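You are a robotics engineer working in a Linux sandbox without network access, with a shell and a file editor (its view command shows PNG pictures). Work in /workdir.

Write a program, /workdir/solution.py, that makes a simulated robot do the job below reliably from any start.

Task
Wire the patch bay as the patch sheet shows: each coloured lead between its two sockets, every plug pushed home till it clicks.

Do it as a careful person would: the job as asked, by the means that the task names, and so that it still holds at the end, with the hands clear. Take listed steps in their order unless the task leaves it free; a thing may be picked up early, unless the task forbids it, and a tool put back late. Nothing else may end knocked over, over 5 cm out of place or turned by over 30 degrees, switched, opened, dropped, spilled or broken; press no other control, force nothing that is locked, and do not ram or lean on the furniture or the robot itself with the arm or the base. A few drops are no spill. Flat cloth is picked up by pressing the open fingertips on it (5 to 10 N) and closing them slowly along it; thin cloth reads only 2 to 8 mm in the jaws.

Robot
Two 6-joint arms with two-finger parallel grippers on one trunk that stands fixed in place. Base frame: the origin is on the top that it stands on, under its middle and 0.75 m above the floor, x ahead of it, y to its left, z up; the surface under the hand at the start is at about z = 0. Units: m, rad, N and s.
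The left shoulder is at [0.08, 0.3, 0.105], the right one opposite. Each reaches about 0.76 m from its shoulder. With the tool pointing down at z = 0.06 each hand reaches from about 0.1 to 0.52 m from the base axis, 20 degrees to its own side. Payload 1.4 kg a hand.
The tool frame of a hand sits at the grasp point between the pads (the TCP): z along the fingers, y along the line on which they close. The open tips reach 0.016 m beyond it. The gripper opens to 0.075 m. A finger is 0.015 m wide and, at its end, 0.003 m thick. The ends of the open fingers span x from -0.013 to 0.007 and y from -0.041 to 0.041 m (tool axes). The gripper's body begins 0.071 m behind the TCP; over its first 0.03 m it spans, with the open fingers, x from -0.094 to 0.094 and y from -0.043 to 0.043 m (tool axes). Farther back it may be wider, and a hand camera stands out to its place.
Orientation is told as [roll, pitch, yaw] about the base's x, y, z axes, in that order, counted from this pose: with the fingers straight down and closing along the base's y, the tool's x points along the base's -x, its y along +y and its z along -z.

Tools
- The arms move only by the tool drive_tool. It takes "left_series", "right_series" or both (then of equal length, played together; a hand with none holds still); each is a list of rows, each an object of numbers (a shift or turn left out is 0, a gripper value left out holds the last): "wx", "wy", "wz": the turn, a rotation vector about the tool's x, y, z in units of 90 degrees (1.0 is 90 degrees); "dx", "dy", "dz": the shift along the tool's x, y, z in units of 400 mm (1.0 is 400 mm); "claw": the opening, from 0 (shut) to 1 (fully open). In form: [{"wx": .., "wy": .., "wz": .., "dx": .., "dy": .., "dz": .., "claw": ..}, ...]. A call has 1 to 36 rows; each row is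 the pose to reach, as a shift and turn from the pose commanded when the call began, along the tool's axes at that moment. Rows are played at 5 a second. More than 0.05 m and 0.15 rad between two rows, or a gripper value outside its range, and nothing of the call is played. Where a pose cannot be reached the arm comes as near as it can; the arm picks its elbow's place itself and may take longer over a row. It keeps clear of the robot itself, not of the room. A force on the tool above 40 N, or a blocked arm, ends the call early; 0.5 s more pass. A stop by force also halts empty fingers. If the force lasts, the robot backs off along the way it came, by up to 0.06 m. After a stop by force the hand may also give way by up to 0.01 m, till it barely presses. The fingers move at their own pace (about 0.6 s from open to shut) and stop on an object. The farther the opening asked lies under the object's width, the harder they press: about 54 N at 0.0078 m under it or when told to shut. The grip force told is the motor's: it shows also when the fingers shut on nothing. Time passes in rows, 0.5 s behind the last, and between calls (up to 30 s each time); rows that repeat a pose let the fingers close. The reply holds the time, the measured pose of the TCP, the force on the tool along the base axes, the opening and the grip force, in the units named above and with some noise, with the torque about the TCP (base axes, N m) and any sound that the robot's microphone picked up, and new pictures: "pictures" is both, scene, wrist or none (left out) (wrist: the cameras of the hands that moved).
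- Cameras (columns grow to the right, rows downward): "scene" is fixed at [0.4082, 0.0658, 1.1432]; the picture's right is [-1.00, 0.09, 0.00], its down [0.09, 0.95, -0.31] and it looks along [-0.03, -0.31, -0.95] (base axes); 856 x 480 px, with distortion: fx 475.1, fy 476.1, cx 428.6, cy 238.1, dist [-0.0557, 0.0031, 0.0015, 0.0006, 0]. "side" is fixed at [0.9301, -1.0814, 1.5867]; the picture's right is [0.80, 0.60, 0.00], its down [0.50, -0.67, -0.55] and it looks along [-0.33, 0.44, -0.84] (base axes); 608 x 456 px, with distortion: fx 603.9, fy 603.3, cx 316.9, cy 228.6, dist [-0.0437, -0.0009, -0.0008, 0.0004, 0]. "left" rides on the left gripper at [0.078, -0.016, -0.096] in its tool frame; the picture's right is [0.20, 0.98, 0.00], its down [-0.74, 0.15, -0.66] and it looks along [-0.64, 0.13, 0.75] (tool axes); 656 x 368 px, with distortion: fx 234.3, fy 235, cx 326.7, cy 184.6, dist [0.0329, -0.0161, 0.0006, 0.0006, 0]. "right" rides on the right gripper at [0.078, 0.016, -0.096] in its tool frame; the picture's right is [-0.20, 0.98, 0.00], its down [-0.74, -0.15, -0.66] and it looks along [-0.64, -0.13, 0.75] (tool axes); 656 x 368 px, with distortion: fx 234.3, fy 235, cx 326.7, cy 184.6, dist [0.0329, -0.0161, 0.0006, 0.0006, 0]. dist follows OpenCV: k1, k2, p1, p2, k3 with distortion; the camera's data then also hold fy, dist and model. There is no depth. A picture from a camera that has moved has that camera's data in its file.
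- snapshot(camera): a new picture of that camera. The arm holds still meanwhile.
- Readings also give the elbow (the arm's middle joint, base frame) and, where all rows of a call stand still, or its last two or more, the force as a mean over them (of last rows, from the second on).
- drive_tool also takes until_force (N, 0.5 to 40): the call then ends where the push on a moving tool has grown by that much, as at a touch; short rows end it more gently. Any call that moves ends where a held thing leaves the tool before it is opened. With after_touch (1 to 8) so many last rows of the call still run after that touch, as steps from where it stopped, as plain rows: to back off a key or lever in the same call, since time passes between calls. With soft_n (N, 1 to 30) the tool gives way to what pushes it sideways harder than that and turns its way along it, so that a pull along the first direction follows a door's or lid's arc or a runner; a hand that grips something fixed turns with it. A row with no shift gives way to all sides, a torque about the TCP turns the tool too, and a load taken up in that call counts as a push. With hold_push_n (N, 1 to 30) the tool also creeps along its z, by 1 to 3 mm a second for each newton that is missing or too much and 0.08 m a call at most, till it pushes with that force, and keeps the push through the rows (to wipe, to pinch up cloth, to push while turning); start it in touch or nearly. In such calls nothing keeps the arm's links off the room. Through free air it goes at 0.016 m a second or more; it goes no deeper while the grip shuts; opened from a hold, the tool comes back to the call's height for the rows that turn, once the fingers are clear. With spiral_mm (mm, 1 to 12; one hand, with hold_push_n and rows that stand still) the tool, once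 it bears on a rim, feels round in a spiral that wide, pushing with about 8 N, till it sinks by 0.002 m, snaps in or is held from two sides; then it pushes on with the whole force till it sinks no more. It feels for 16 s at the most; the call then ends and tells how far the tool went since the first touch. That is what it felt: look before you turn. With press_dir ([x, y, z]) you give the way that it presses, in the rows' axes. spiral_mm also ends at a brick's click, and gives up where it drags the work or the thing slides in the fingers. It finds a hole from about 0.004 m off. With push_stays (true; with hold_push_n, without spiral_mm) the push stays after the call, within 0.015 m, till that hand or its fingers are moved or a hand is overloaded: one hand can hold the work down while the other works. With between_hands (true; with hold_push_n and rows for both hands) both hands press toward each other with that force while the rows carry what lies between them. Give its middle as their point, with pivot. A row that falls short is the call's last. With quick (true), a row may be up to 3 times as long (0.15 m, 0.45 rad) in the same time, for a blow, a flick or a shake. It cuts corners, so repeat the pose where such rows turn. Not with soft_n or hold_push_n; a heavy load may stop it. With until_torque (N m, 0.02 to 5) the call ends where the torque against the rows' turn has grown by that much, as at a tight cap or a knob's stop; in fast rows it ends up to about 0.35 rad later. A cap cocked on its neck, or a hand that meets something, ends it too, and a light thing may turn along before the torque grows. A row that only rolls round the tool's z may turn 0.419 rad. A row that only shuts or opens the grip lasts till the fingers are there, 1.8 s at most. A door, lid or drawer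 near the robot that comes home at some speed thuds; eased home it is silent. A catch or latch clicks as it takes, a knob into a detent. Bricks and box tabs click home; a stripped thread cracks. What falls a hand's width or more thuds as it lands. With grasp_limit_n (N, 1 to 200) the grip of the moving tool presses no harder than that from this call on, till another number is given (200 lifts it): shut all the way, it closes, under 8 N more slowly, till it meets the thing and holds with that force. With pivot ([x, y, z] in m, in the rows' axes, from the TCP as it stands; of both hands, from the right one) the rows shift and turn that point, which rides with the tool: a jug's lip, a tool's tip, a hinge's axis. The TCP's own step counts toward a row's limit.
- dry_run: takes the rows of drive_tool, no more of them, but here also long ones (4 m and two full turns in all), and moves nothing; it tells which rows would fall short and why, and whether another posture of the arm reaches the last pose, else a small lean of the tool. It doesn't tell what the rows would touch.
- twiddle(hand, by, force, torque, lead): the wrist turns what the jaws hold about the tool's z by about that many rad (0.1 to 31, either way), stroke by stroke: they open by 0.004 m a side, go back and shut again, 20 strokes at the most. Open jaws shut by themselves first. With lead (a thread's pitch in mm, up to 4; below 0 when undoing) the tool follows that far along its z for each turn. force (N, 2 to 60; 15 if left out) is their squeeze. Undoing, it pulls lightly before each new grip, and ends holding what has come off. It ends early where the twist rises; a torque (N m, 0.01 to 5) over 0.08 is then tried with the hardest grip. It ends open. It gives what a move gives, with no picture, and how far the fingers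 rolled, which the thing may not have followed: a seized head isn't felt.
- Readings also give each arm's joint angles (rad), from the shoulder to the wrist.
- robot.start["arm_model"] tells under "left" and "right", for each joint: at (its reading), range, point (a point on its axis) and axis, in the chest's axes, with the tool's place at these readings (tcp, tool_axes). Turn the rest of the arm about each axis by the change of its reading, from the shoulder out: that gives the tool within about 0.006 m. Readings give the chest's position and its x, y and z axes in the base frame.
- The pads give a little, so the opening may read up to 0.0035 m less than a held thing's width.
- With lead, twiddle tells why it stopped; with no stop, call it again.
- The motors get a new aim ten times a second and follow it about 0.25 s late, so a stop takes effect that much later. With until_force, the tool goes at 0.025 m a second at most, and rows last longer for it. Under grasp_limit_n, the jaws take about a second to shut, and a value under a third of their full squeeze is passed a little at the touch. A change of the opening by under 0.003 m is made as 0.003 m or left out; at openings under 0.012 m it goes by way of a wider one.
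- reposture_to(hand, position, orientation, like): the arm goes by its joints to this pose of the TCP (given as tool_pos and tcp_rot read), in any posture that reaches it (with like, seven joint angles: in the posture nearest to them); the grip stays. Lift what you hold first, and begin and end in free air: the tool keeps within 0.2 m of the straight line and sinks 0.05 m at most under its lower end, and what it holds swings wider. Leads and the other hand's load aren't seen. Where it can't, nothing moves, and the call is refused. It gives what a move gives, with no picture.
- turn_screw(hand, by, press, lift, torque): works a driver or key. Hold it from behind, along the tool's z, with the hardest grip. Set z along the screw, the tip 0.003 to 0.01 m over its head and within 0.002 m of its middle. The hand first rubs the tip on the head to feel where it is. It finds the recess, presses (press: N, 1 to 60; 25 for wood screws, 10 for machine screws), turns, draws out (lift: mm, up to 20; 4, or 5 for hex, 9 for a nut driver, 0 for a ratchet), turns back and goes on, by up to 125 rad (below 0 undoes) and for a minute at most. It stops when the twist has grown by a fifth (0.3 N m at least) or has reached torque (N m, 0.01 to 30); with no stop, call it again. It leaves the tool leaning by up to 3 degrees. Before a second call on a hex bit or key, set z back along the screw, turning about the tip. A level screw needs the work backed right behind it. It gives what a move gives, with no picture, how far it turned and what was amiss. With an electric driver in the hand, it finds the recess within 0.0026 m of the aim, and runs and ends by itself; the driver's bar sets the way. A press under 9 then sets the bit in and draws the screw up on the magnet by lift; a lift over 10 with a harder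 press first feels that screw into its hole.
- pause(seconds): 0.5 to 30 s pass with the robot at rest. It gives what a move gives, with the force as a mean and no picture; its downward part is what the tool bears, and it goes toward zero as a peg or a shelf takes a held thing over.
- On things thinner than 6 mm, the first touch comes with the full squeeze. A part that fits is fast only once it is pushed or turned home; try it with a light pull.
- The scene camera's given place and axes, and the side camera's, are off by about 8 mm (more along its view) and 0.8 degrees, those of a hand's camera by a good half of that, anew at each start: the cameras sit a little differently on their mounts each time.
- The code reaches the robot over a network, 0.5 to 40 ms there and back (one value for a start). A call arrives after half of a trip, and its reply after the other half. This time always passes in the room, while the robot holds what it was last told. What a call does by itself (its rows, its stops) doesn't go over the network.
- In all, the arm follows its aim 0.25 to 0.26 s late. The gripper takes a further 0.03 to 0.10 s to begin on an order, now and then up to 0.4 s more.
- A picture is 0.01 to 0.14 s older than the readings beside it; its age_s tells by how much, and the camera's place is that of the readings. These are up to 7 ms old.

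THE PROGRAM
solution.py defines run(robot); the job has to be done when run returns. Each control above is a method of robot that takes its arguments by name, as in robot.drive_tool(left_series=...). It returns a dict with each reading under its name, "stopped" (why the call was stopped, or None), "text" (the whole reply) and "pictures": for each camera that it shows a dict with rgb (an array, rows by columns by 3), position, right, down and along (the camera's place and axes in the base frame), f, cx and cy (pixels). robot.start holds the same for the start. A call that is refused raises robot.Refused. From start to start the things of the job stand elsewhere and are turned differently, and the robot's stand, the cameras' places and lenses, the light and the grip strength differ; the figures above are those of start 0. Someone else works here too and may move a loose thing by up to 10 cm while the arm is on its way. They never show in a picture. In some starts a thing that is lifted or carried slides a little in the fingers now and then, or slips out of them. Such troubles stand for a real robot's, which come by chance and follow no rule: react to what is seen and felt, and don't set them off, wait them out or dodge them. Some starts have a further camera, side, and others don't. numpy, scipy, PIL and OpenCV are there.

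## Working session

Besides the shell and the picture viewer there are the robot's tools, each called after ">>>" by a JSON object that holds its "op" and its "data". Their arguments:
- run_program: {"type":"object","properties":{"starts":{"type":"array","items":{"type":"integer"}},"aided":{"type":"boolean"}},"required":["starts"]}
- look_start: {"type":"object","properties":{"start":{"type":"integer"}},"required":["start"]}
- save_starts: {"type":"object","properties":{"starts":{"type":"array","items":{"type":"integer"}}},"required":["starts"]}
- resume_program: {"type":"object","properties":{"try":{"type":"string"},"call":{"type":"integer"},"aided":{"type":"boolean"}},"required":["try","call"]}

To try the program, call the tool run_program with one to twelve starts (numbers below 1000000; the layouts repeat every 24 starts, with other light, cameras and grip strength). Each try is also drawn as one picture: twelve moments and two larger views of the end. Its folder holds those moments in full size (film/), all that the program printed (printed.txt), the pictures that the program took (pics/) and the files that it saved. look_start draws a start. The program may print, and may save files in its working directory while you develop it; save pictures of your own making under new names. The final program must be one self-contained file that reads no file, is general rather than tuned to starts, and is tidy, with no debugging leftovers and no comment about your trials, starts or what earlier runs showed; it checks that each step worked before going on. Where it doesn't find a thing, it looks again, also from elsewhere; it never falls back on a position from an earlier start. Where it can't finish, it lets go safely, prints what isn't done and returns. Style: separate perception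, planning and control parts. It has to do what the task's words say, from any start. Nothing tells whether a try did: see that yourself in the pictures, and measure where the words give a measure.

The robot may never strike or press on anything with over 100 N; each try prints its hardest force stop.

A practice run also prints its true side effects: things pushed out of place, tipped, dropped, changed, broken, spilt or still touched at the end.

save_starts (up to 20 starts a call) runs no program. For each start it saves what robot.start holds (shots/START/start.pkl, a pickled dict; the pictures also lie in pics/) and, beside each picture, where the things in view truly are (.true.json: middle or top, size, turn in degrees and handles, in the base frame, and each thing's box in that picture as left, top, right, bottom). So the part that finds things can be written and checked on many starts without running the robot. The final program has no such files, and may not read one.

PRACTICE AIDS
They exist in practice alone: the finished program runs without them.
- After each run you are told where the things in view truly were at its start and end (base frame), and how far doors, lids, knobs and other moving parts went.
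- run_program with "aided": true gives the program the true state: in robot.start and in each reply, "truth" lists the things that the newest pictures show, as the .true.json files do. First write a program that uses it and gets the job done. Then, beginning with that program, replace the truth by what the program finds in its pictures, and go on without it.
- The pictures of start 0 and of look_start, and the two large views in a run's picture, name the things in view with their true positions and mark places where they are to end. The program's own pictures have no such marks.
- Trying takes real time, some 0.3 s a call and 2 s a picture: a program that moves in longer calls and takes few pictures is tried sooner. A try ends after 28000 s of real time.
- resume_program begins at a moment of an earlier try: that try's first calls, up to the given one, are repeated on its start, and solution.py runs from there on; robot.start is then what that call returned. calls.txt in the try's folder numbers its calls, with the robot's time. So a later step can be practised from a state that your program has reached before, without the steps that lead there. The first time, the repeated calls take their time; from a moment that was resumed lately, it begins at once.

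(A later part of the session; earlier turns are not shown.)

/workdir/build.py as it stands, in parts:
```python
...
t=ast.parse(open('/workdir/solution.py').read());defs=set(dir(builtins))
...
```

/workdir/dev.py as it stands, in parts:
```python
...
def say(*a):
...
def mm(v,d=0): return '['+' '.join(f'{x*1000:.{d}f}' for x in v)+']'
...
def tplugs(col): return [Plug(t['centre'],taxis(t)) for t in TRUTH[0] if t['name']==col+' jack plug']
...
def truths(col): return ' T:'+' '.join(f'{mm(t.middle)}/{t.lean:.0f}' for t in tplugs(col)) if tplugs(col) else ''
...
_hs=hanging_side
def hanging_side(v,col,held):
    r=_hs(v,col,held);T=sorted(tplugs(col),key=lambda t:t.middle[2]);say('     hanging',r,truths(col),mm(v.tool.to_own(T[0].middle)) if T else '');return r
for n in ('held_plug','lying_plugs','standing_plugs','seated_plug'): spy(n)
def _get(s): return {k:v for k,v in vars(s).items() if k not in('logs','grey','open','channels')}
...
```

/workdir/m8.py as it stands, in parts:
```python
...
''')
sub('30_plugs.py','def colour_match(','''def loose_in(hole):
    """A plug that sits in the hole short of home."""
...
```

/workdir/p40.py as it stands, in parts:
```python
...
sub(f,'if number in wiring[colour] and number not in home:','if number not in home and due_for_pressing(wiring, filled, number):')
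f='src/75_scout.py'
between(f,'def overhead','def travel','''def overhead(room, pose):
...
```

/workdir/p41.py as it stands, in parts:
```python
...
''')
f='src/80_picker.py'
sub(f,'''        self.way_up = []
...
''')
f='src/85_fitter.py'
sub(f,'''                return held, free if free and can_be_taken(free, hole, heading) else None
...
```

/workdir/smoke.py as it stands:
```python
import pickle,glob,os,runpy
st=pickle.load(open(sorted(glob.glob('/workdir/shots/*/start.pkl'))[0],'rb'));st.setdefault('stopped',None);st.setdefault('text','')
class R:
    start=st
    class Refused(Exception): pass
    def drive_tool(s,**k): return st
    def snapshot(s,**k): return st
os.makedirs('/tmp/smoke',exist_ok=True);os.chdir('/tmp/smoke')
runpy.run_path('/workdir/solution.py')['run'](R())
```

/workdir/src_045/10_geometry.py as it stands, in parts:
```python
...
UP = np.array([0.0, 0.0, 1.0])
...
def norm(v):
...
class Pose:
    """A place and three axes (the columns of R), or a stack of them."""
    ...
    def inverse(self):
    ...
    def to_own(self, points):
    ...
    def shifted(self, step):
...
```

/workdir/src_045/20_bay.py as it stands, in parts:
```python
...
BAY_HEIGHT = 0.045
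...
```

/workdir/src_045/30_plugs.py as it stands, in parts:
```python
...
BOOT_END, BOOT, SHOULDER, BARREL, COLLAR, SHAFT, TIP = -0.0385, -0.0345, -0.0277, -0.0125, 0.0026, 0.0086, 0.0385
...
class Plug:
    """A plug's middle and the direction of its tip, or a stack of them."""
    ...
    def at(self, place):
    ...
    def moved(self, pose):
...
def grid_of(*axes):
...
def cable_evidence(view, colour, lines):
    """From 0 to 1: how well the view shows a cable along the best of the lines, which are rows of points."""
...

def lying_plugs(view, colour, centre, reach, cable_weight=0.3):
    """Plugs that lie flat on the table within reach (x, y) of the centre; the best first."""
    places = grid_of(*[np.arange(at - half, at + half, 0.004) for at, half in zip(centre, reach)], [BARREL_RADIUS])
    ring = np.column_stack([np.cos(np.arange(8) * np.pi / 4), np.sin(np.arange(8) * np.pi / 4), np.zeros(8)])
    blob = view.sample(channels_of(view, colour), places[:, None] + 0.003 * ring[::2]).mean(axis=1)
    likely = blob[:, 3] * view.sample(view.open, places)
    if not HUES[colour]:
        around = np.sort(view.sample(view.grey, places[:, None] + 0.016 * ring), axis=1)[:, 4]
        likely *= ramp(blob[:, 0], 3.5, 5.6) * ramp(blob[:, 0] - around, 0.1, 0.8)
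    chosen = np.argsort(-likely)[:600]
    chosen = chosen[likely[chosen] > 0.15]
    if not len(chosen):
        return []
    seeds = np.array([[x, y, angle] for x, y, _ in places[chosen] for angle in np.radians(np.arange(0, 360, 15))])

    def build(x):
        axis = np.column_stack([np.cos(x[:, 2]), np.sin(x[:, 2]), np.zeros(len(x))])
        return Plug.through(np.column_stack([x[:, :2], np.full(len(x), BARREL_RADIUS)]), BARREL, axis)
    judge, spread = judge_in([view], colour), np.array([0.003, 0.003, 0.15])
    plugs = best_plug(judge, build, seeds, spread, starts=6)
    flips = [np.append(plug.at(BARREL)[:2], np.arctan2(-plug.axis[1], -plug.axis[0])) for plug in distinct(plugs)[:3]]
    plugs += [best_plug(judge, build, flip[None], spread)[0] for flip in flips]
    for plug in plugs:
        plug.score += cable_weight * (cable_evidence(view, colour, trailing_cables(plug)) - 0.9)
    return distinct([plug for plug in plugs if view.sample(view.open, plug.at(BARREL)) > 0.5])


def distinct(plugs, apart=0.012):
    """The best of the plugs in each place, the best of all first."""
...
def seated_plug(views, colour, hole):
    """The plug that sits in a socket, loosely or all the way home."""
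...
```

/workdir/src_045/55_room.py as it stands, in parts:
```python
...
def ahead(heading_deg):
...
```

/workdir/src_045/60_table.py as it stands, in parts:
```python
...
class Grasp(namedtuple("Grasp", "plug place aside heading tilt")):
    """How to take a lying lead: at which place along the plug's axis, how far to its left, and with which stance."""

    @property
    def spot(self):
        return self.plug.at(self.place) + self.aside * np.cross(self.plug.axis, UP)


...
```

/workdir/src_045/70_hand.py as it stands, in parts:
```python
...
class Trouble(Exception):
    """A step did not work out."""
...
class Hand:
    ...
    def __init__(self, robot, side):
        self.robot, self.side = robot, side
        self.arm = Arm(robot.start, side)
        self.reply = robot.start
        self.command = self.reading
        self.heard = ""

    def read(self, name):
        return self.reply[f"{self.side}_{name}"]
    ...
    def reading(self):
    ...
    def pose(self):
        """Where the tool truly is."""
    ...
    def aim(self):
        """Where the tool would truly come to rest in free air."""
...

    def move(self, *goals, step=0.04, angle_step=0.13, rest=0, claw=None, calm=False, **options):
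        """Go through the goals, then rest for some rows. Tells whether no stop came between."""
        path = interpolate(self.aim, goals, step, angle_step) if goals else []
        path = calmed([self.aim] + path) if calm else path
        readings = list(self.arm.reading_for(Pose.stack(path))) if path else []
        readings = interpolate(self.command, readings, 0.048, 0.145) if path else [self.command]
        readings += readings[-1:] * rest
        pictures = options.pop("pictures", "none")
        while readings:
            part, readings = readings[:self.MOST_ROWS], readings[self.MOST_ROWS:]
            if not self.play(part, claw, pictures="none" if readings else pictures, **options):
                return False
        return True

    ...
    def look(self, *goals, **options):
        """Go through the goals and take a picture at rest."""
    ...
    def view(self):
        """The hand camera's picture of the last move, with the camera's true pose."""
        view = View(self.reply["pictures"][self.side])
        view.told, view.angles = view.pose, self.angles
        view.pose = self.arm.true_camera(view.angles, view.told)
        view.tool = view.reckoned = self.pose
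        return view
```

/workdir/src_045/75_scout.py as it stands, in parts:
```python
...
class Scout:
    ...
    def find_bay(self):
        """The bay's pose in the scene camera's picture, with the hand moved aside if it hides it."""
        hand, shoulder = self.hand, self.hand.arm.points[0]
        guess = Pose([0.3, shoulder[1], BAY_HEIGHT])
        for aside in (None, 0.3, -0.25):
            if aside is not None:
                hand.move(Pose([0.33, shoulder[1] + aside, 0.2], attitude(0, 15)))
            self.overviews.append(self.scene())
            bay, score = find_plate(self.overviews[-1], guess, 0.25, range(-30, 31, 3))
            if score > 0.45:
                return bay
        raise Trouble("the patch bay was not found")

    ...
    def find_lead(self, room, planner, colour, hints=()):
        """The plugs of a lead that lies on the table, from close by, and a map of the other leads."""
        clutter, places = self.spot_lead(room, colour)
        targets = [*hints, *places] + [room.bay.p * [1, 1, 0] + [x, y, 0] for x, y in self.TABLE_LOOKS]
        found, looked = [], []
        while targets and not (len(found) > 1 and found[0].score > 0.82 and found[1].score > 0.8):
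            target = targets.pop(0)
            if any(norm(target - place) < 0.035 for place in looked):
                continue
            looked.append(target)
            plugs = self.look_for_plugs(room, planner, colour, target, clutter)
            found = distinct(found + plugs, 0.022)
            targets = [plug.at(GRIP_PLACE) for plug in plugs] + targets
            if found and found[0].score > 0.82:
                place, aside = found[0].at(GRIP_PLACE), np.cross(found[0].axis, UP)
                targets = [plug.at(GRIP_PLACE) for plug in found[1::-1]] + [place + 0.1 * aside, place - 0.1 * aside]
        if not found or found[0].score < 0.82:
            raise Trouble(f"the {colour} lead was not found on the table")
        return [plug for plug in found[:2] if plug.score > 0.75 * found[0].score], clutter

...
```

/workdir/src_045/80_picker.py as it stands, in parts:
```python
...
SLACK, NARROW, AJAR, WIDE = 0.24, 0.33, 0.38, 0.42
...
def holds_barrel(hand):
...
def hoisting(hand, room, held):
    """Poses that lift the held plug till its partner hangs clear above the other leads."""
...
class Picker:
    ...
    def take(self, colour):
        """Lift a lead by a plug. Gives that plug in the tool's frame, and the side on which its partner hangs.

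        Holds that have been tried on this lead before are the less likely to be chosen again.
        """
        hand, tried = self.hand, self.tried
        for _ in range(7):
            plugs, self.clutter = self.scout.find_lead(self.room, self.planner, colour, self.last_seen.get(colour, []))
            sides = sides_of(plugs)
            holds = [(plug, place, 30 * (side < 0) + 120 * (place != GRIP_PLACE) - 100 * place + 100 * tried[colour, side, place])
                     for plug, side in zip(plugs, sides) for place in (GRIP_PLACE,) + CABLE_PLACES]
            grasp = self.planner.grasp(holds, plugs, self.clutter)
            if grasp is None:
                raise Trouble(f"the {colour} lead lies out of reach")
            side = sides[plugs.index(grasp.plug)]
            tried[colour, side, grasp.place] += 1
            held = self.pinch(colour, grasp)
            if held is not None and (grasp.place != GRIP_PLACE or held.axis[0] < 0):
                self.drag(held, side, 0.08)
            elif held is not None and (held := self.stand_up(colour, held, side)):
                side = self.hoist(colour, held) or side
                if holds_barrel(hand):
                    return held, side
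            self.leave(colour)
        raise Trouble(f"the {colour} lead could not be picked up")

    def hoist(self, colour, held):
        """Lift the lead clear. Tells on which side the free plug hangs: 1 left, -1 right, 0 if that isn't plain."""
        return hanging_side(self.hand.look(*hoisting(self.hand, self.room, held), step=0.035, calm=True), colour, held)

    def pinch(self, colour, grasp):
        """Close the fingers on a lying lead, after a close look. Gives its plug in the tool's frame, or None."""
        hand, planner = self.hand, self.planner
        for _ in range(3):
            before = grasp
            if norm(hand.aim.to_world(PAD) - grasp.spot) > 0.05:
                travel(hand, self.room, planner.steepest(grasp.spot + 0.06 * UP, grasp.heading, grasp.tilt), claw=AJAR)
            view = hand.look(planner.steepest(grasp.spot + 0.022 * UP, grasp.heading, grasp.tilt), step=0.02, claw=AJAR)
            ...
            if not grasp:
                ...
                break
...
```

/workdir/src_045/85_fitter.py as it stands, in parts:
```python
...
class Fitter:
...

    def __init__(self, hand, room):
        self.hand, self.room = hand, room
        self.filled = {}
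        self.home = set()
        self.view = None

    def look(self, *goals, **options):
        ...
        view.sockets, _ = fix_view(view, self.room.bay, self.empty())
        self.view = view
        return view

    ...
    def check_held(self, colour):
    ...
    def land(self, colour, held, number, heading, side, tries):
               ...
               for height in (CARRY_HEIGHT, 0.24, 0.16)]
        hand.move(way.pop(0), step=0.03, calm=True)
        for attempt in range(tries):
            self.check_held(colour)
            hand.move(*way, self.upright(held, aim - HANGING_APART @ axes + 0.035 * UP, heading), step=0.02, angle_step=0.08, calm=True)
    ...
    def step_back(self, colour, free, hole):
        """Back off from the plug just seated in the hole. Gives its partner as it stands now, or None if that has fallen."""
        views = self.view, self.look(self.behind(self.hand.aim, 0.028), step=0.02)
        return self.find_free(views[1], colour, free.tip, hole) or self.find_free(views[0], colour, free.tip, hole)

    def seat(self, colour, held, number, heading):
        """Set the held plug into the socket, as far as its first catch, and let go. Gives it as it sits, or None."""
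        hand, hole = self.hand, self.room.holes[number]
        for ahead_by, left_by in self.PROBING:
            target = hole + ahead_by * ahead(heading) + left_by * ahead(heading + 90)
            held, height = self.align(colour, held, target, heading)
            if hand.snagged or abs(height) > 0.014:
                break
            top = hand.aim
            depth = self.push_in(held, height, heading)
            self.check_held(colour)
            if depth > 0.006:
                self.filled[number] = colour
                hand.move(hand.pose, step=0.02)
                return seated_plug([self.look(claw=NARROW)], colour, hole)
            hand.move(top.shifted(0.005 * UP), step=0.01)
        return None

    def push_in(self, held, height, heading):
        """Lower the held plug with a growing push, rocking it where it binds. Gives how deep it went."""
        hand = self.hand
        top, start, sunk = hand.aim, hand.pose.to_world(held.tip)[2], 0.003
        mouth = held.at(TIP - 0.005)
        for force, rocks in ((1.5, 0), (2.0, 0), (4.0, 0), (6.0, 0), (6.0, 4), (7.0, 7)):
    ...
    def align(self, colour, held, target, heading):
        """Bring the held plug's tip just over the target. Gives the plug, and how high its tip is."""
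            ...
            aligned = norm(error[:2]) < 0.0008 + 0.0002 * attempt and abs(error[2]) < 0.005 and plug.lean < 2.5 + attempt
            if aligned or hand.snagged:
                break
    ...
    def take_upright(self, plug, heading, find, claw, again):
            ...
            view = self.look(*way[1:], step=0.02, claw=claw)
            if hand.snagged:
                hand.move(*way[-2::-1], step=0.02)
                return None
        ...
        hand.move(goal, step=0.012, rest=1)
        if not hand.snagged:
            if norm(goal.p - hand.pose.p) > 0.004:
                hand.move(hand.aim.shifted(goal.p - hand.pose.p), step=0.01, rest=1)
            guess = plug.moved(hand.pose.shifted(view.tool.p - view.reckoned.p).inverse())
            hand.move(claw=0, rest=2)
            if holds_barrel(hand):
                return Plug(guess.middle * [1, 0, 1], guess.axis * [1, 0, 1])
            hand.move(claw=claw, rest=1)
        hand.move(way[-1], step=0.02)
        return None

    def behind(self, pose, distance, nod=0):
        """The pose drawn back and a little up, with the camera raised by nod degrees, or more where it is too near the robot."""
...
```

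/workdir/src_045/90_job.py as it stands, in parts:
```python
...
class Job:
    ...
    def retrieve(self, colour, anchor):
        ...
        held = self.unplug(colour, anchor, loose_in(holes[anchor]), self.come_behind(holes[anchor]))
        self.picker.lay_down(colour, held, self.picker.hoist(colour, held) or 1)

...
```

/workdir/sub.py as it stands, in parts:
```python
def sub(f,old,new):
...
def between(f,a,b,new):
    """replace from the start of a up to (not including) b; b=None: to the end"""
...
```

```bash
cd /workdir && cat sub.py && cat > p46.py <<'E'
from sub import *
sub('75_scout','''        """The bay's pose in the scene camera's picture, with the hand moved aside if it hides it."""
        hand, shoulder = self.hand, self.hand.arm.points[0]
        guess = Pose([0.3, shoulder[1], BAY_HEIGHT])
''','''        """The bay's pose in the scene camera's picture. A poor match counts once it recurs with the hand elsewhere."""
        hand, shoulder = self.hand, self.hand.arm.points[0]
        guess, places = Pose([0.3, shoulder[1], BAY_HEIGHT]), []
''')
sub('75_scout','''            if score > 0.45:
                return bay
''','''            if score > 0.5 or any(norm(bay.p - place) < 0.01 for place in places):
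                return bay
            places.append(bay.p)
''')
sub('75_scout','''            found = distinct(found + plugs, 0.022)
''','''            found = plugs if len(plugs) == 2 and plugs[1].score > 0.85 else distinct(found + plugs, 0.022)
''')
between('30_plugs','def hanging_side(','def lying_plugs(','''def hanging_side(views, colour, held, expected):
    """To which side of the upright plug in the jaws its cable hangs down: 1 left, -1 right. In doubt, as expected."""
    drop = np.arange(0.0, 0.055, 0.005)[:, None]
    aside, slant = grid_of(np.arange(0.018, 0.1, 0.0015), np.arange(-0.4, 0.41, 0.05)).T[..., None, None]
    margin = 0.14 * expected
    for view, side in product(views, (1, -1)):
        lines = held.moved(view.tool).at(COLLAR) - drop * UP + side * (aside + slant * drop) * view.tool.R[:, 1]
        margin += side * cable_evidence(view, colour, lines)
    return 1 if margin >= 0 else -1


''')
sub('70_hand','''        self.heard = ""

''','''        self.heard, self.seen = "", None

''')
sub('70_hand','''        view.tool = view.reckoned = self.pose
        return view
''','''        view.tool = view.reckoned = self.pose
        self.seen = view
        return view
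''')
sub('85_fitter','''        self.view = None
''','''        self.full_width = 0.0
''')
sub('85_fitter','''        self.view = view
''','')
sub('85_fitter','views = self.view, self.look(','views = self.hand.seen, self.look(')
sub('80_picker','''                side = self.hoist(colour, held) or side
''','''                side = self.hoist(colour, held, side, [hand.seen])
''')
between('80_picker','    def hoist(','    def pinch(','''    def hoist(self, colour, held, side, views):
        """Lift the lead clear. Tells on which side the free plug hangs, from a new view, the given ones and the expected side."""
        view = self.hand.look(*hoisting(self.hand, self.room, held), step=0.035, calm=True)
        return hanging_side([*views, view], colour, held, side)

''')
sub('90_job','self.picker.hoist(colour, held) or 1)','self.picker.hoist(colour, held, 1, []))')
# shallow grips
sub('85_fitter','''        hand.move(way.pop(0), step=0.03, calm=True)
''','''        hand.move(way.pop(0), step=0.03, calm=True)
        self.full_width = hand.width
''')
sub('85_fitter','''            guess = plug.moved(hand.pose.shifted(view.tool.p - view.reckoned.p).inverse())
            hand.move(claw=0, rest=2)
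            if holds_barrel(hand):
                return Plug(guess.middle * [1, 0, 1], guess.axis * [1, 0, 1])
''','''            guess = plug.moved(hand.pose.shifted(view.tool.p - view.reckoned.p).inverse())
            hand.move(claw=0, rest=2)
            if 0.008 < hand.width < self.full_width - 0.0005:
                hand.move(claw=SLACK, rest=1)
                hand.move(hand.aim.shifted(0.005 * ahead(heading)), rest=1)
                hand.move(claw=0, rest=2)
            if holds_barrel(hand):
                return Plug(guess.middle * [1, 0, 1], guess.axis * [1, 0, 1])
''')
# seating
between('85_fitter','    def seat(','    def push_in(','''    def seat(self, colour, held, number, heading):
        """Set the held plug into the socket, as far as its first catch, and let go. Gives it as it sits, or None."""
        hand, hole = self.hand, self.room.holes[number]
        for ahead_by, left_by in self.PROBING:
            target = hole + ahead_by * ahead(heading) + left_by * ahead(heading + 90)
            held, height = self.align(colour, held, target, heading)
            if hand.held_back(self.MOST_DRAG) or abs(height) > 0.014:
                break
            top = hand.aim
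            depth = self.push_in(held, height, heading)
            if depth > 0.006:
                gripped = holds_barrel(hand)
                hand.move(hand.pose, step=0.02)
                plug = seated_plug([self.look(claw=NARROW)], colour, hole)
                if not gripped and plug.score < 0.7:
                    raise Trouble(f"the {colour} plug slipped from the fingers")
                self.filled[number] = colour
                return plug
            self.check_held(colour)
            hand.move(top.shifted(0.005 * UP), step=0.01)
        return None

''')
sub('85_fitter','if aligned or hand.snagged:','if aligned or hand.held_back(self.MOST_DRAG):')
sub('85_fitter','''
    def __init__(self, hand, room):
''','''    # How far cables may keep the hand off its aim: while it sets a plug in, and while it reaches for one.
    MOST_DRAG, MOST_BRUSH = 0.032, 0.014

    def __init__(self, hand, room):
''')
sub('85_fitter','''            if hand.snagged:
''','''            if hand.held_back(self.MOST_BRUSH):
''')
sub('85_fitter','if not hand.snagged:','if not hand.held_back(self.MOST_BRUSH):')
between('70_hand','''    @property
    def snagged''','    def move(','''    def held_back(self, limit):
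        """Whether something has stopped the last move, or keeps the hand farther than the limit off its aim."""
        return bool(self.reply.get("stopped")) or norm(self.command.p - self.reading.p) > limit

''')
s=open('dev.py').read()
a=s.index('def hanging_side(');b=s.index("for n in ('held_plug'")
s=s[:a]+'''def hanging_side(V,col,held,e):
    v=V[-1];r=_hs(V,col,held,e);T=sorted(tplugs(col),key=lambda t:t.middle[2]);say('     hanging',r,truths(col),mm(v.tool.to_own(T[0].middle)) if T else '');return r
'''+s[b:]
open('dev.py','w').write(s)
E
python3 p46.py && grep -n snagged src/*.py; python3 build.py dev.py e24.py; cat src/10_geometry.py | sed -n 1,168p
```

```text
def sub(f,old,new):
    f='/workdir/src/'+f if f[0].isdigit() else f
    s=open(f).read();assert s.count(old)==1,(f,s.count(old),old[:60]);open(f,'w').write(s.replace(old,new))
def between(f,a,b,new):
    """replace from the start of a up to (not including) b; b=None: to the end"""
    f='/workdir/src/'+f if f[0].isdigit() else f
    s=open(f).read();assert s.count(a)==1,(f,s.count(a),a);i=s.index(a);j=len(s) if b is None else s.index(b,i+1);open(f,'w').write(s[:i]+new+s[j:])
undefined: []
"""Wire the patch bay as the patch sheet shows.

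Parts: geometry, perception (bay, sheet, plugs), arm model, planning, control, the job.
Units are metres and radians unless a name says otherwise.
"""
import re
from collections import Counter, namedtuple
from itertools import product

import cv2
import numpy as np
from scipy.optimize import least_squares
from scipy.spatial.transform import Rotation

# =============================================================================
# Geometry
# =============================================================================

UP = np.array([0.0, 0.0, 1.0])
FINGERS_DOWN = np.diag([-1.0, 1.0, -1.0])


def norm(v):
    return np.linalg.norm(v, axis=-1)


def unit(v):
    v = np.asarray(v, float)
    return v / np.maximum(norm(v), 1e-9)[..., None]


def ramp(x, low, high):
    """0 at low, 1 at high, linear in between."""
    return np.clip((x - low) / (high - low), 0.0, 1.0)


def turn(rotvec):
    rotvec = np.asarray(rotvec, float)
    return Rotation.from_rotvec(rotvec.reshape(-1, 3)).as_matrix().reshape(rotvec.shape + (3,))


def rotvec_of(R):
    return Rotation.from_matrix(R.reshape(-1, 3, 3)).as_rotvec().reshape(R.shape[:-1])


def attitude(heading_deg, tilt_deg=0.0, roll_deg=0.0):
    """Tool axes; a positive tilt lowers the camera and swings the fingers away from it."""
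    heading, tilt, roll = (np.radians(angle)[..., None] for angle in (heading_deg, tilt_deg, roll_deg))
    return turn(heading * UP) @ turn(tilt * [0, -1, 0]) @ turn(roll * [1, 0, 0]) @ FINGERS_DOWN


class Pose:
    """A place and three axes (the columns of R), or a stack of them."""

    def __init__(self, p, R=None):
        self.p = np.asarray(p, float)
        self.R = np.eye(3) if R is None else np.asarray(R, float)

    @staticmethod
    def stack(poses):
        return Pose([pose.p for pose in poses], [pose.R for pose in poses])

    @staticmethod
    def placing(own_point, at, R):
        """The pose with axes R that brings its own point to the place at."""
        p = at - R @ own_point
        return Pose(p, np.broadcast_to(R, p.shape + (3,)))

    def __getitem__(self, index):
        return Pose(self.p[index], self.R[index])

    def __matmul__(self, other):
        return Pose(self.p + (self.R @ other.p[..., None])[..., 0], self.R @ other.R)

    def inverse(self):
        back = np.swapaxes(self.R, -1, -2)
        return Pose(-(back @ self.p[..., None])[..., 0], back)

    def to_world(self, points):
        origin = self.p[..., None, :] if self.p.ndim > 1 else self.p
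        return np.asarray(points, float) @ np.swapaxes(self.R, -1, -2) + origin

    def to_own(self, points):
        return (np.asarray(points, float) - self.p) @ self.R

    def shifted(self, step):
        return Pose(self.p + step, self.R)

    def nudged(self, step):
        """Shifted by step[:3] and turned by step[3:], both along the outer axes."""
        return Pose(self.p + step[:3], turn(step[3:]) @ self.R)

    def gap_to(self, other):
        """Distance and angle to another pose."""
        return norm(other.p - self.p), norm(rotvec_of(np.swapaxes(self.R, -1, -2) @ other.R))


class View:
    """A picture with its lens and the pose of its camera."""

    def __init__(self, picture):
        self.rgb = np.asarray(picture["rgb"])
        u, _, vt = np.linalg.svd(np.column_stack([picture[k] for k in ("right", "down", "along")]))
        self.pose = Pose(picture["position"], u @ vt)
        self.focal = np.array([picture["f"], picture.get("fy", picture["f"])], float)
        self.middle = np.array([picture["cx"], picture["cy"]], float)
        self.dist = np.asarray(picture.get("dist", np.zeros(5)), float)
        self.open = np.ones(self.rgb.shape[:2], np.float32)
        self.logs = np.log(self.rgb.astype(np.float32) + 6)
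        self.grey = np.log(self.rgb.mean(axis=2, dtype=np.float32) + 12)
        self.channels = {}

    def project(self, points, pose=None):
        """Pixels of the points; far outside the picture for points that the lens can't see."""
        own = (pose or self.pose).to_own(points)
        depth = np.maximum(own[..., 2], 1e-4)
        x, y = own[..., 0] / depth, own[..., 1] / depth
        r2 = np.minimum(x * x + y * y, 3.5)
        k1, k2, p1, p2, k3 = self.dist
        gain = 1 + r2 * (k1 + r2 * (k2 + r2 * k3))
        bent = np.stack([x * gain + 2 * p1 * np.clip(x * y, -2, 2) + p2 * (r2 + 2 * np.minimum(x * x, r2)),
                         y * gain + 2 * p2 * np.clip(x * y, -2, 2) + p1 * (r2 + 2 * np.minimum(y * y, r2))], -1)
        return np.clip(bent * self.focal + self.middle, -2e4, 2e4)

    def rays(self, pixels):
        lens = np.array([[self.focal[0], 0, self.middle[0]], [0, self.focal[1], self.middle[1]], [0, 0, 1]])
        flat = cv2.undistortPoints(np.asarray(pixels, float).reshape(-1, 1, 2), lens, self.dist).reshape(-1, 2)
        return unit(np.column_stack([flat, np.ones(len(flat))]) @ self.pose.R.T)

    def sample(self, image, points):
        """Values of an image of this view where the points are seen."""
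        return sample_image(image, self.project(points))

    def blank_out(self, corners):
        """Mark what a convex thing with these corners hides."""
        shares = np.linspace(0, 1, 12)[:, None, None, None]
        edges = (shares * corners[:, None] + (1 - shares) * corners).reshape(-1, 3)
        own = self.pose.to_own(edges)
        edges = edges[norm(own[:, :2]) < 1.85 * own[:, 2]]
        if len(edges) > 2:
            cv2.fillConvexPoly(self.open, cv2.convexHull(self.project(edges).astype(np.int32)), 0.0)


def sample_image(image, pixels):
    """Interpolated values at the pixels; 0 outside the image."""
    flat = pixels.reshape(-1, 2).astype(np.float32)
    padded = np.vstack([flat, np.zeros((-len(flat) % 512, 2), np.float32)]).reshape(-1, 512, 2)
    values = cv2.remap(image, padded, None, cv2.INTER_LINEAR, borderMode=cv2.BORDER_CONSTANT)
    return values.reshape((-1,) + image.shape[2:])[:len(flat)].reshape(pixels.shape[:-1] + image.shape[2:])


def plane_grid(half_x, half_y, cell):
    """Points of a grid in the plane z = 0: rows along x, columns along y."""
    nx, ny = round(half_x / cell), round(half_y / cell)
    x, y = np.meshgrid(np.arange(-nx, nx + 1) * cell, np.arange(-ny, ny + 1) * cell, indexing="ij")
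    return np.stack([x, y, np.zeros_like(x)], -1)


def peak_of(scores):
    """Height of the highest peak, and its offset in cells from the middle of the scores."""
    i, j = np.unravel_index(np.argmax(scores), scores.shape)
    place = np.array([i, j], float)
    if 0 < i < scores.shape[0] - 1 and 0 < j < scores.shape[1] - 1:
        for axis, (before, at, after) in enumerate((scores[i - 1:i + 2, j], scores[i, j - 1:j + 2])):
            place[axis] += 0.5 * (before - after) / min(before + after - 2 * at, -1e-9)
    return float(scores[i, j]), place - (np.array(scores.shape) - 1) / 2

Traceback (most recent call last):
  File "/workdir/p46.py", line 2, in <module>
    sub('75_scout','''        """The bay's pose in the scene camera's picture, with the hand moved aside if it hides it."""
    ~~~^^^^^^^^^^^^^^^^^^^^^^^^^^^^^^^^^^^^^^^^^^^^^^^^^^^^^^^^^^^^^^^^^^^^^^^^^^^^^^^^^^^^^^^^^^^^^^^^^^^^^^^^^^^^^^^^^^^^
  File "/workdir/sub.py", line 3, in sub
    s=open(f).read();assert s.count(old)==1,(f,s.count(old),old[:60]);open(f,'w').write(s.replace(old,new))
      ~~~~^^^
FileNotFoundError: [Errno 2] No such file or directory: '/workdir/src/75_scout'
```

```bash
cd /workdir && sed -i "s|f='/workdir/src/'+f if f\[0\].isdigit() else f|f='/workdir/src/'+f.removesuffix('.py')+'.py' if f[0].isdigit() else f|" sub.py && python3 p46.py && grep -n snagged src/*.py; python3 build.py dev.py e24.py; cat src/50_arm.py | sed -n 1,100p; cat e25.py
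```

```text
undefined: []
# =============================================================================
# Arm model: kinematics, and what the joint readings are off by
# =============================================================================

JOINTS = [0, 1, 3, 4, 5, 6]


class Arm:
    """Kinematics of one arm, with joint offsets, sag and the hand camera's mounting error."""

    LINK_MASSES = (1.0, 1.0, 0.5, 0.9)
    SAG_PER_NM = np.radians([0.0, 0.14, 0.11, 0.4, 0.5, 0.0])
    SLACK = np.radians([0.0, -0.85, 0.15, 0.0, 0.0, 0.0])
    GIVE_PER_NM = 1 / np.array([80.0, 80.0, 80.0, 9.3, 9.5, 10.0])

    def __init__(self, start, side):
        model = start["arm_model"][side]
        chest = Pose(start["chest position"], np.transpose(start["chest axes"]))
        self.rest = np.array(model["at"])[JOINTS]
        self.low, self.high = np.array(model["range"])[JOINTS].T
        self.points = chest.to_world(np.array(model["point"])[JOINTS])
        self.axes = unit(np.array(model["axis"])[JOINTS]) @ chest.R.T
        u, _, vt = np.linalg.svd(np.transpose(model["tool_axes"]))
        self.tool = chest @ Pose(model["tcp"], u @ vt)
        self.ahead, _ = self.inverse(Pose(self.points[0] * [1, 1, 0] + [0.27, 0.0, 0.12], FINGERS_DOWN))
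        self.adjust(np.zeros(15))

    def adjust(self, errors):
        """Take the joints' offsets, the camera's mounting error, and the error of the tool's place right ahead."""
        self.offsets, self.mount = self.SLACK + errors[:6], errors[6:12]
        bent = self.ahead + self.offsets + self.sag(self.ahead)
        self.shift = errors[12:15] + self.forward(self.ahead).p - self.forward(bent).p

    def chain(self, q):
        """Tool pose, joint points and joint axes at the angles q (which may be stacked)."""
        link = Pose(np.zeros(q.shape[:-1] + (3,)), np.broadcast_to(np.eye(3), q.shape[:-1] + (3, 3)))
        turns = turn(self.axes * (q - self.rest)[..., None])
        points, axes = [], []
        for i, point in enumerate(self.points):
            points.append(link.p + link.R @ point)
            axes.append(link.R @ self.axes[i])
            link = link @ Pose(point - turns[..., i, :, :] @ point, turns[..., i, :, :])
        return link @ self.tool, np.stack(points, -2), np.stack(axes, -2)

    def forward(self, q):
        return self.chain(q)[0]

    def inverse(self, goal, margin=0.0):
        """Joint angles nearest to the goal pose(s) within the joints' ranges, and by how much they miss."""
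        away = goal.p - self.points[0]
        q = np.zeros(goal.p.shape[:-1] + (6,)) + [0.0, 0.5, 1.3, 1.1, np.pi / 2, 0.0]
        q[..., 0] = np.arctan2(away[..., 1], away[..., 0]) * self.axes[0, 2]
        low, high = self.low + margin, self.high - margin
        for _ in range(25):
            tool, points, axes = self.chain(q)
            miss = np.concatenate([goal.p - tool.p, 0.1 * rotvec_of(goal.R @ np.swapaxes(tool.R, -1, -2))], -1)
            effect = np.concatenate([np.cross(axes, tool.p[..., None, :] - points), 0.1 * axes], -1)
            pull = (effect @ miss[..., None])[..., 0]
            effect = effect * ~(((q <= low) & (pull < 0)) | ((q >= high) & (pull > 0)))[..., None]
            step = np.linalg.solve(effect @ np.swapaxes(effect, -1, -2) + 1e-4 * np.eye(6), effect @ miss[..., None])[..., 0]
            q = np.clip(q + step / np.maximum(1, 2.5 * np.abs(step).max(axis=-1, keepdims=True)), low, high)
            if np.abs(step).max() < 1e-4:
                break
        return q, norm(miss)

    def sag(self, q):
        """How far the weight of the links bends each joint."""
        tool, points, axes = self.chain(q)
        joint = np.moveaxis(points, -2, 0)
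        centres = ((joint[1] + joint[2]) / 2, (joint[2] + joint[3]) / 2, joint[4], joint[5] + 0.03 * tool.R[..., 2])
        torque = 0.0
        for centre, mass, carriers in zip(centres, self.LINK_MASSES, (2, 3, 4, 6)):
            moment = np.cross(centre[..., None, :] - points, -9.8 * mass * UP)
            torque = torque + np.sum(axes * moment, axis=-1) * (np.arange(6) < carriers)
        return torque * self.SAG_PER_NM

    def correction(self, q):
        """The motion that takes the hand from where it is read to where it truly is."""
        return self.forward(q + self.offsets + self.sag(q)).shifted(self.shift) @ self.forward(q).inverse()

    def true_camera(self, q, told):
        return self.correction(q) @ told @ Pose(self.mount[:3], turn(self.mount[3:]))

    def reading_for(self, goal):
        """The pose(s) to command for the true goal, or for the nearest that the joints allow."""
        q, _ = self.inverse(goal.shifted(-self.shift))
        q = q - self.offsets - self.sag(q)
        cramped = ((q < self.low + 0.02) | (q > self.high - 0.02)).any(axis=-1)
        if cramped.any():
            q = np.where(cramped[..., None], self.inverse(self.forward(q), 0.02)[0], q)
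        return self.forward(q)

    def braced(self, goal, point, force):
        """What to aim at so that the soft joints hold the goal while a point of the tool exerts the force."""
        q, _ = self.inverse(goal)
        tool, points, axes = self.chain(q)
        torque = np.sum(axes * np.cross(tool.to_world(point) - points, force), axis=-1)
        return self.forward(q + torque * self.GIVE_PER_NM)

    def posture(self, goal, margin):
def play3(self,readings,claw,**o):
    ok=_play2(self,readings,claw,**o)
    if WATCH[0] and self.side=='right' and STACK[-2:]==['take_free','take_upright']:
        self.robot.snapshot(camera='left');say('      ',truths('white'));self.robot.snapshot(camera='right')
    return ok
Hand.play=play3
def main(robot):
    job,i=restore(robot);JOB[0]=job;watch(job,-0.08)
    _un=job.unplug
    def un(*a): raise KeyError('stop')
    job.unplug=un
    job.advance()
```

```bash
cd /workdir && ls && wc -l src/* && cat e24.py && cat build.py && timeout 500 python3 smoke.py | tail -3
```

```text
bay0.py
build.py
cal.pkl
cal1.py
cal2.py
cal3.pkl
cal3.py
cal4.py
cal5.py
cal6.py
cases.pkl
core.py
dev.py
dry2.pkl
ds.py
e1.py
e10.py
e11.py
e12.py
e13.py
e14.py
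e15.py
e16.py
e16lib.py
e17.py
e18.py
e19.py
e2.py
e20.py
e21.py
e22.py
e23.py
e24.py
e25.py
e3.py
e4.py
e5.py
e6.py
e7.py
e8.py
e9.py
ev.py
geo0.py
hang.pkl
kin0.py
lib0.py
lv.py
m1.py
m2.py
m3.py
m4.py
m5.py
m6.py
m7.py
m8.py
mont.py
out35.pkl
p40.py
p41.py
p46.py
pics
pv.py
runs
sh.sh
sh2.py
shots
smoke.py
solution.py
src
src_034
src_036
src_039
src_043
src_045
start0
sub.py
sv.py
t1.py
t10.py
t11.py
t12.py
t13.py
t14.py
t15.py
t16.py
t17.py
t18.py
t19.py
t2.py
t20.py
t21.py
t22.py
t23.py
t24.py
t25.py
t26.py
t27.py
t28.py
t29.py
t3.py
t30.py
t31.py
t32.py
t33.py
t34.py
t35.py
t36.py
t37.py
t38.py
t39.py
t4.py
t40.py
t41.py
t42.py
t43.py
t44.py
t45.py
t46.npy
t46.py
t47.py
t48.py
t49.py
t5.py
t50.py
t51.py
t52.py
t53.py
t54.py
t55.py
t56.py
t57.py
t58.py
t59.py
t6.py
t7.py
t8.py
t9.py
tl.py
tr.py
tt.sh
v
vr.py
vw.py
vz.py
zp.py
   168 src/10_geometry.py
   104 src/20_bay.py
   298 src/30_plugs.py
    35 src/32_clutter.py
    72 src/35_sheet.py
   140 src/50_arm.py
   121 src/55_room.py
   172 src/60_table.py
   125 src/65_wiring.py
   123 src/70_hand.py
   155 src/75_scout.py
   179 src/80_picker.py
   261 src/85_fitter.py
   207 src/90_job.py
  2160 total
def main(robot):
    if robot.start['clock']>0: job,i=restore(robot);JOB[0]=job
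    else:
        job=JOB[0]=Job(robot);record(robot.start);job.survey();i=0
        say('bay',mm(job.room.bay.p,1),'sheet corner',mm(job.room.stand.to_world([0,0.17,0])),job.wiring)
    adv=Job.advance;I=[i]
    def advance(job):
        job.hand.move();checkpoint(job,I[0]);I[0]+=1;step=next_step(job.wiring,job.fitter.filled,job.fitter.home,job.left_out)
        if I[0]>LAST: raise KeyboardInterrupt
        r=adv(job)
        if step: note(step[0][0]+step[1][:2],f"{job.hand.reply['clock']:.0f}")
        return r
    Job.advance=advance
    try: job.work()
    except KeyboardInterrupt: pass
    job.rest();note('left',job.unfinished())
LAST=40
import glob,sys
src=''.join(open(f).read() for f in sorted(glob.glob('/workdir/src/[0-9]*.py')))
open('/workdir/core.py','w').write(src.rstrip()+'\n')
if len(sys.argv)>1:
    open('/workdir/solution.py','w').write((src+''.join(open('/workdir/'+f).read()+'\n' for f in sys.argv[1:] if f!='final')).rstrip()+'\n')
import ast,builtins
t=ast.parse(open('/workdir/solution.py').read());defs=set(dir(builtins))
for n in ast.walk(t):
    if isinstance(n,ast.Name) and not isinstance(n.ctx,ast.Load): defs.add(n.id)
    elif isinstance(n,(ast.FunctionDef,ast.ClassDef)): defs.add(n.name)
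    elif isinstance(n,ast.arg): defs.add(n.arg)
    elif isinstance(n,ast.alias): defs.add((n.asname or n.name).split('.')[0])
    elif isinstance(n,ast.ExceptHandler) and n.name: defs.add(n.name)
print('undefined:',sorted({n.id for n in ast.walk(t) if isinstance(n,ast.Name) and n.id not in defs}))
TROUBLE 11 the sockets could not be made out
cpu 1
```

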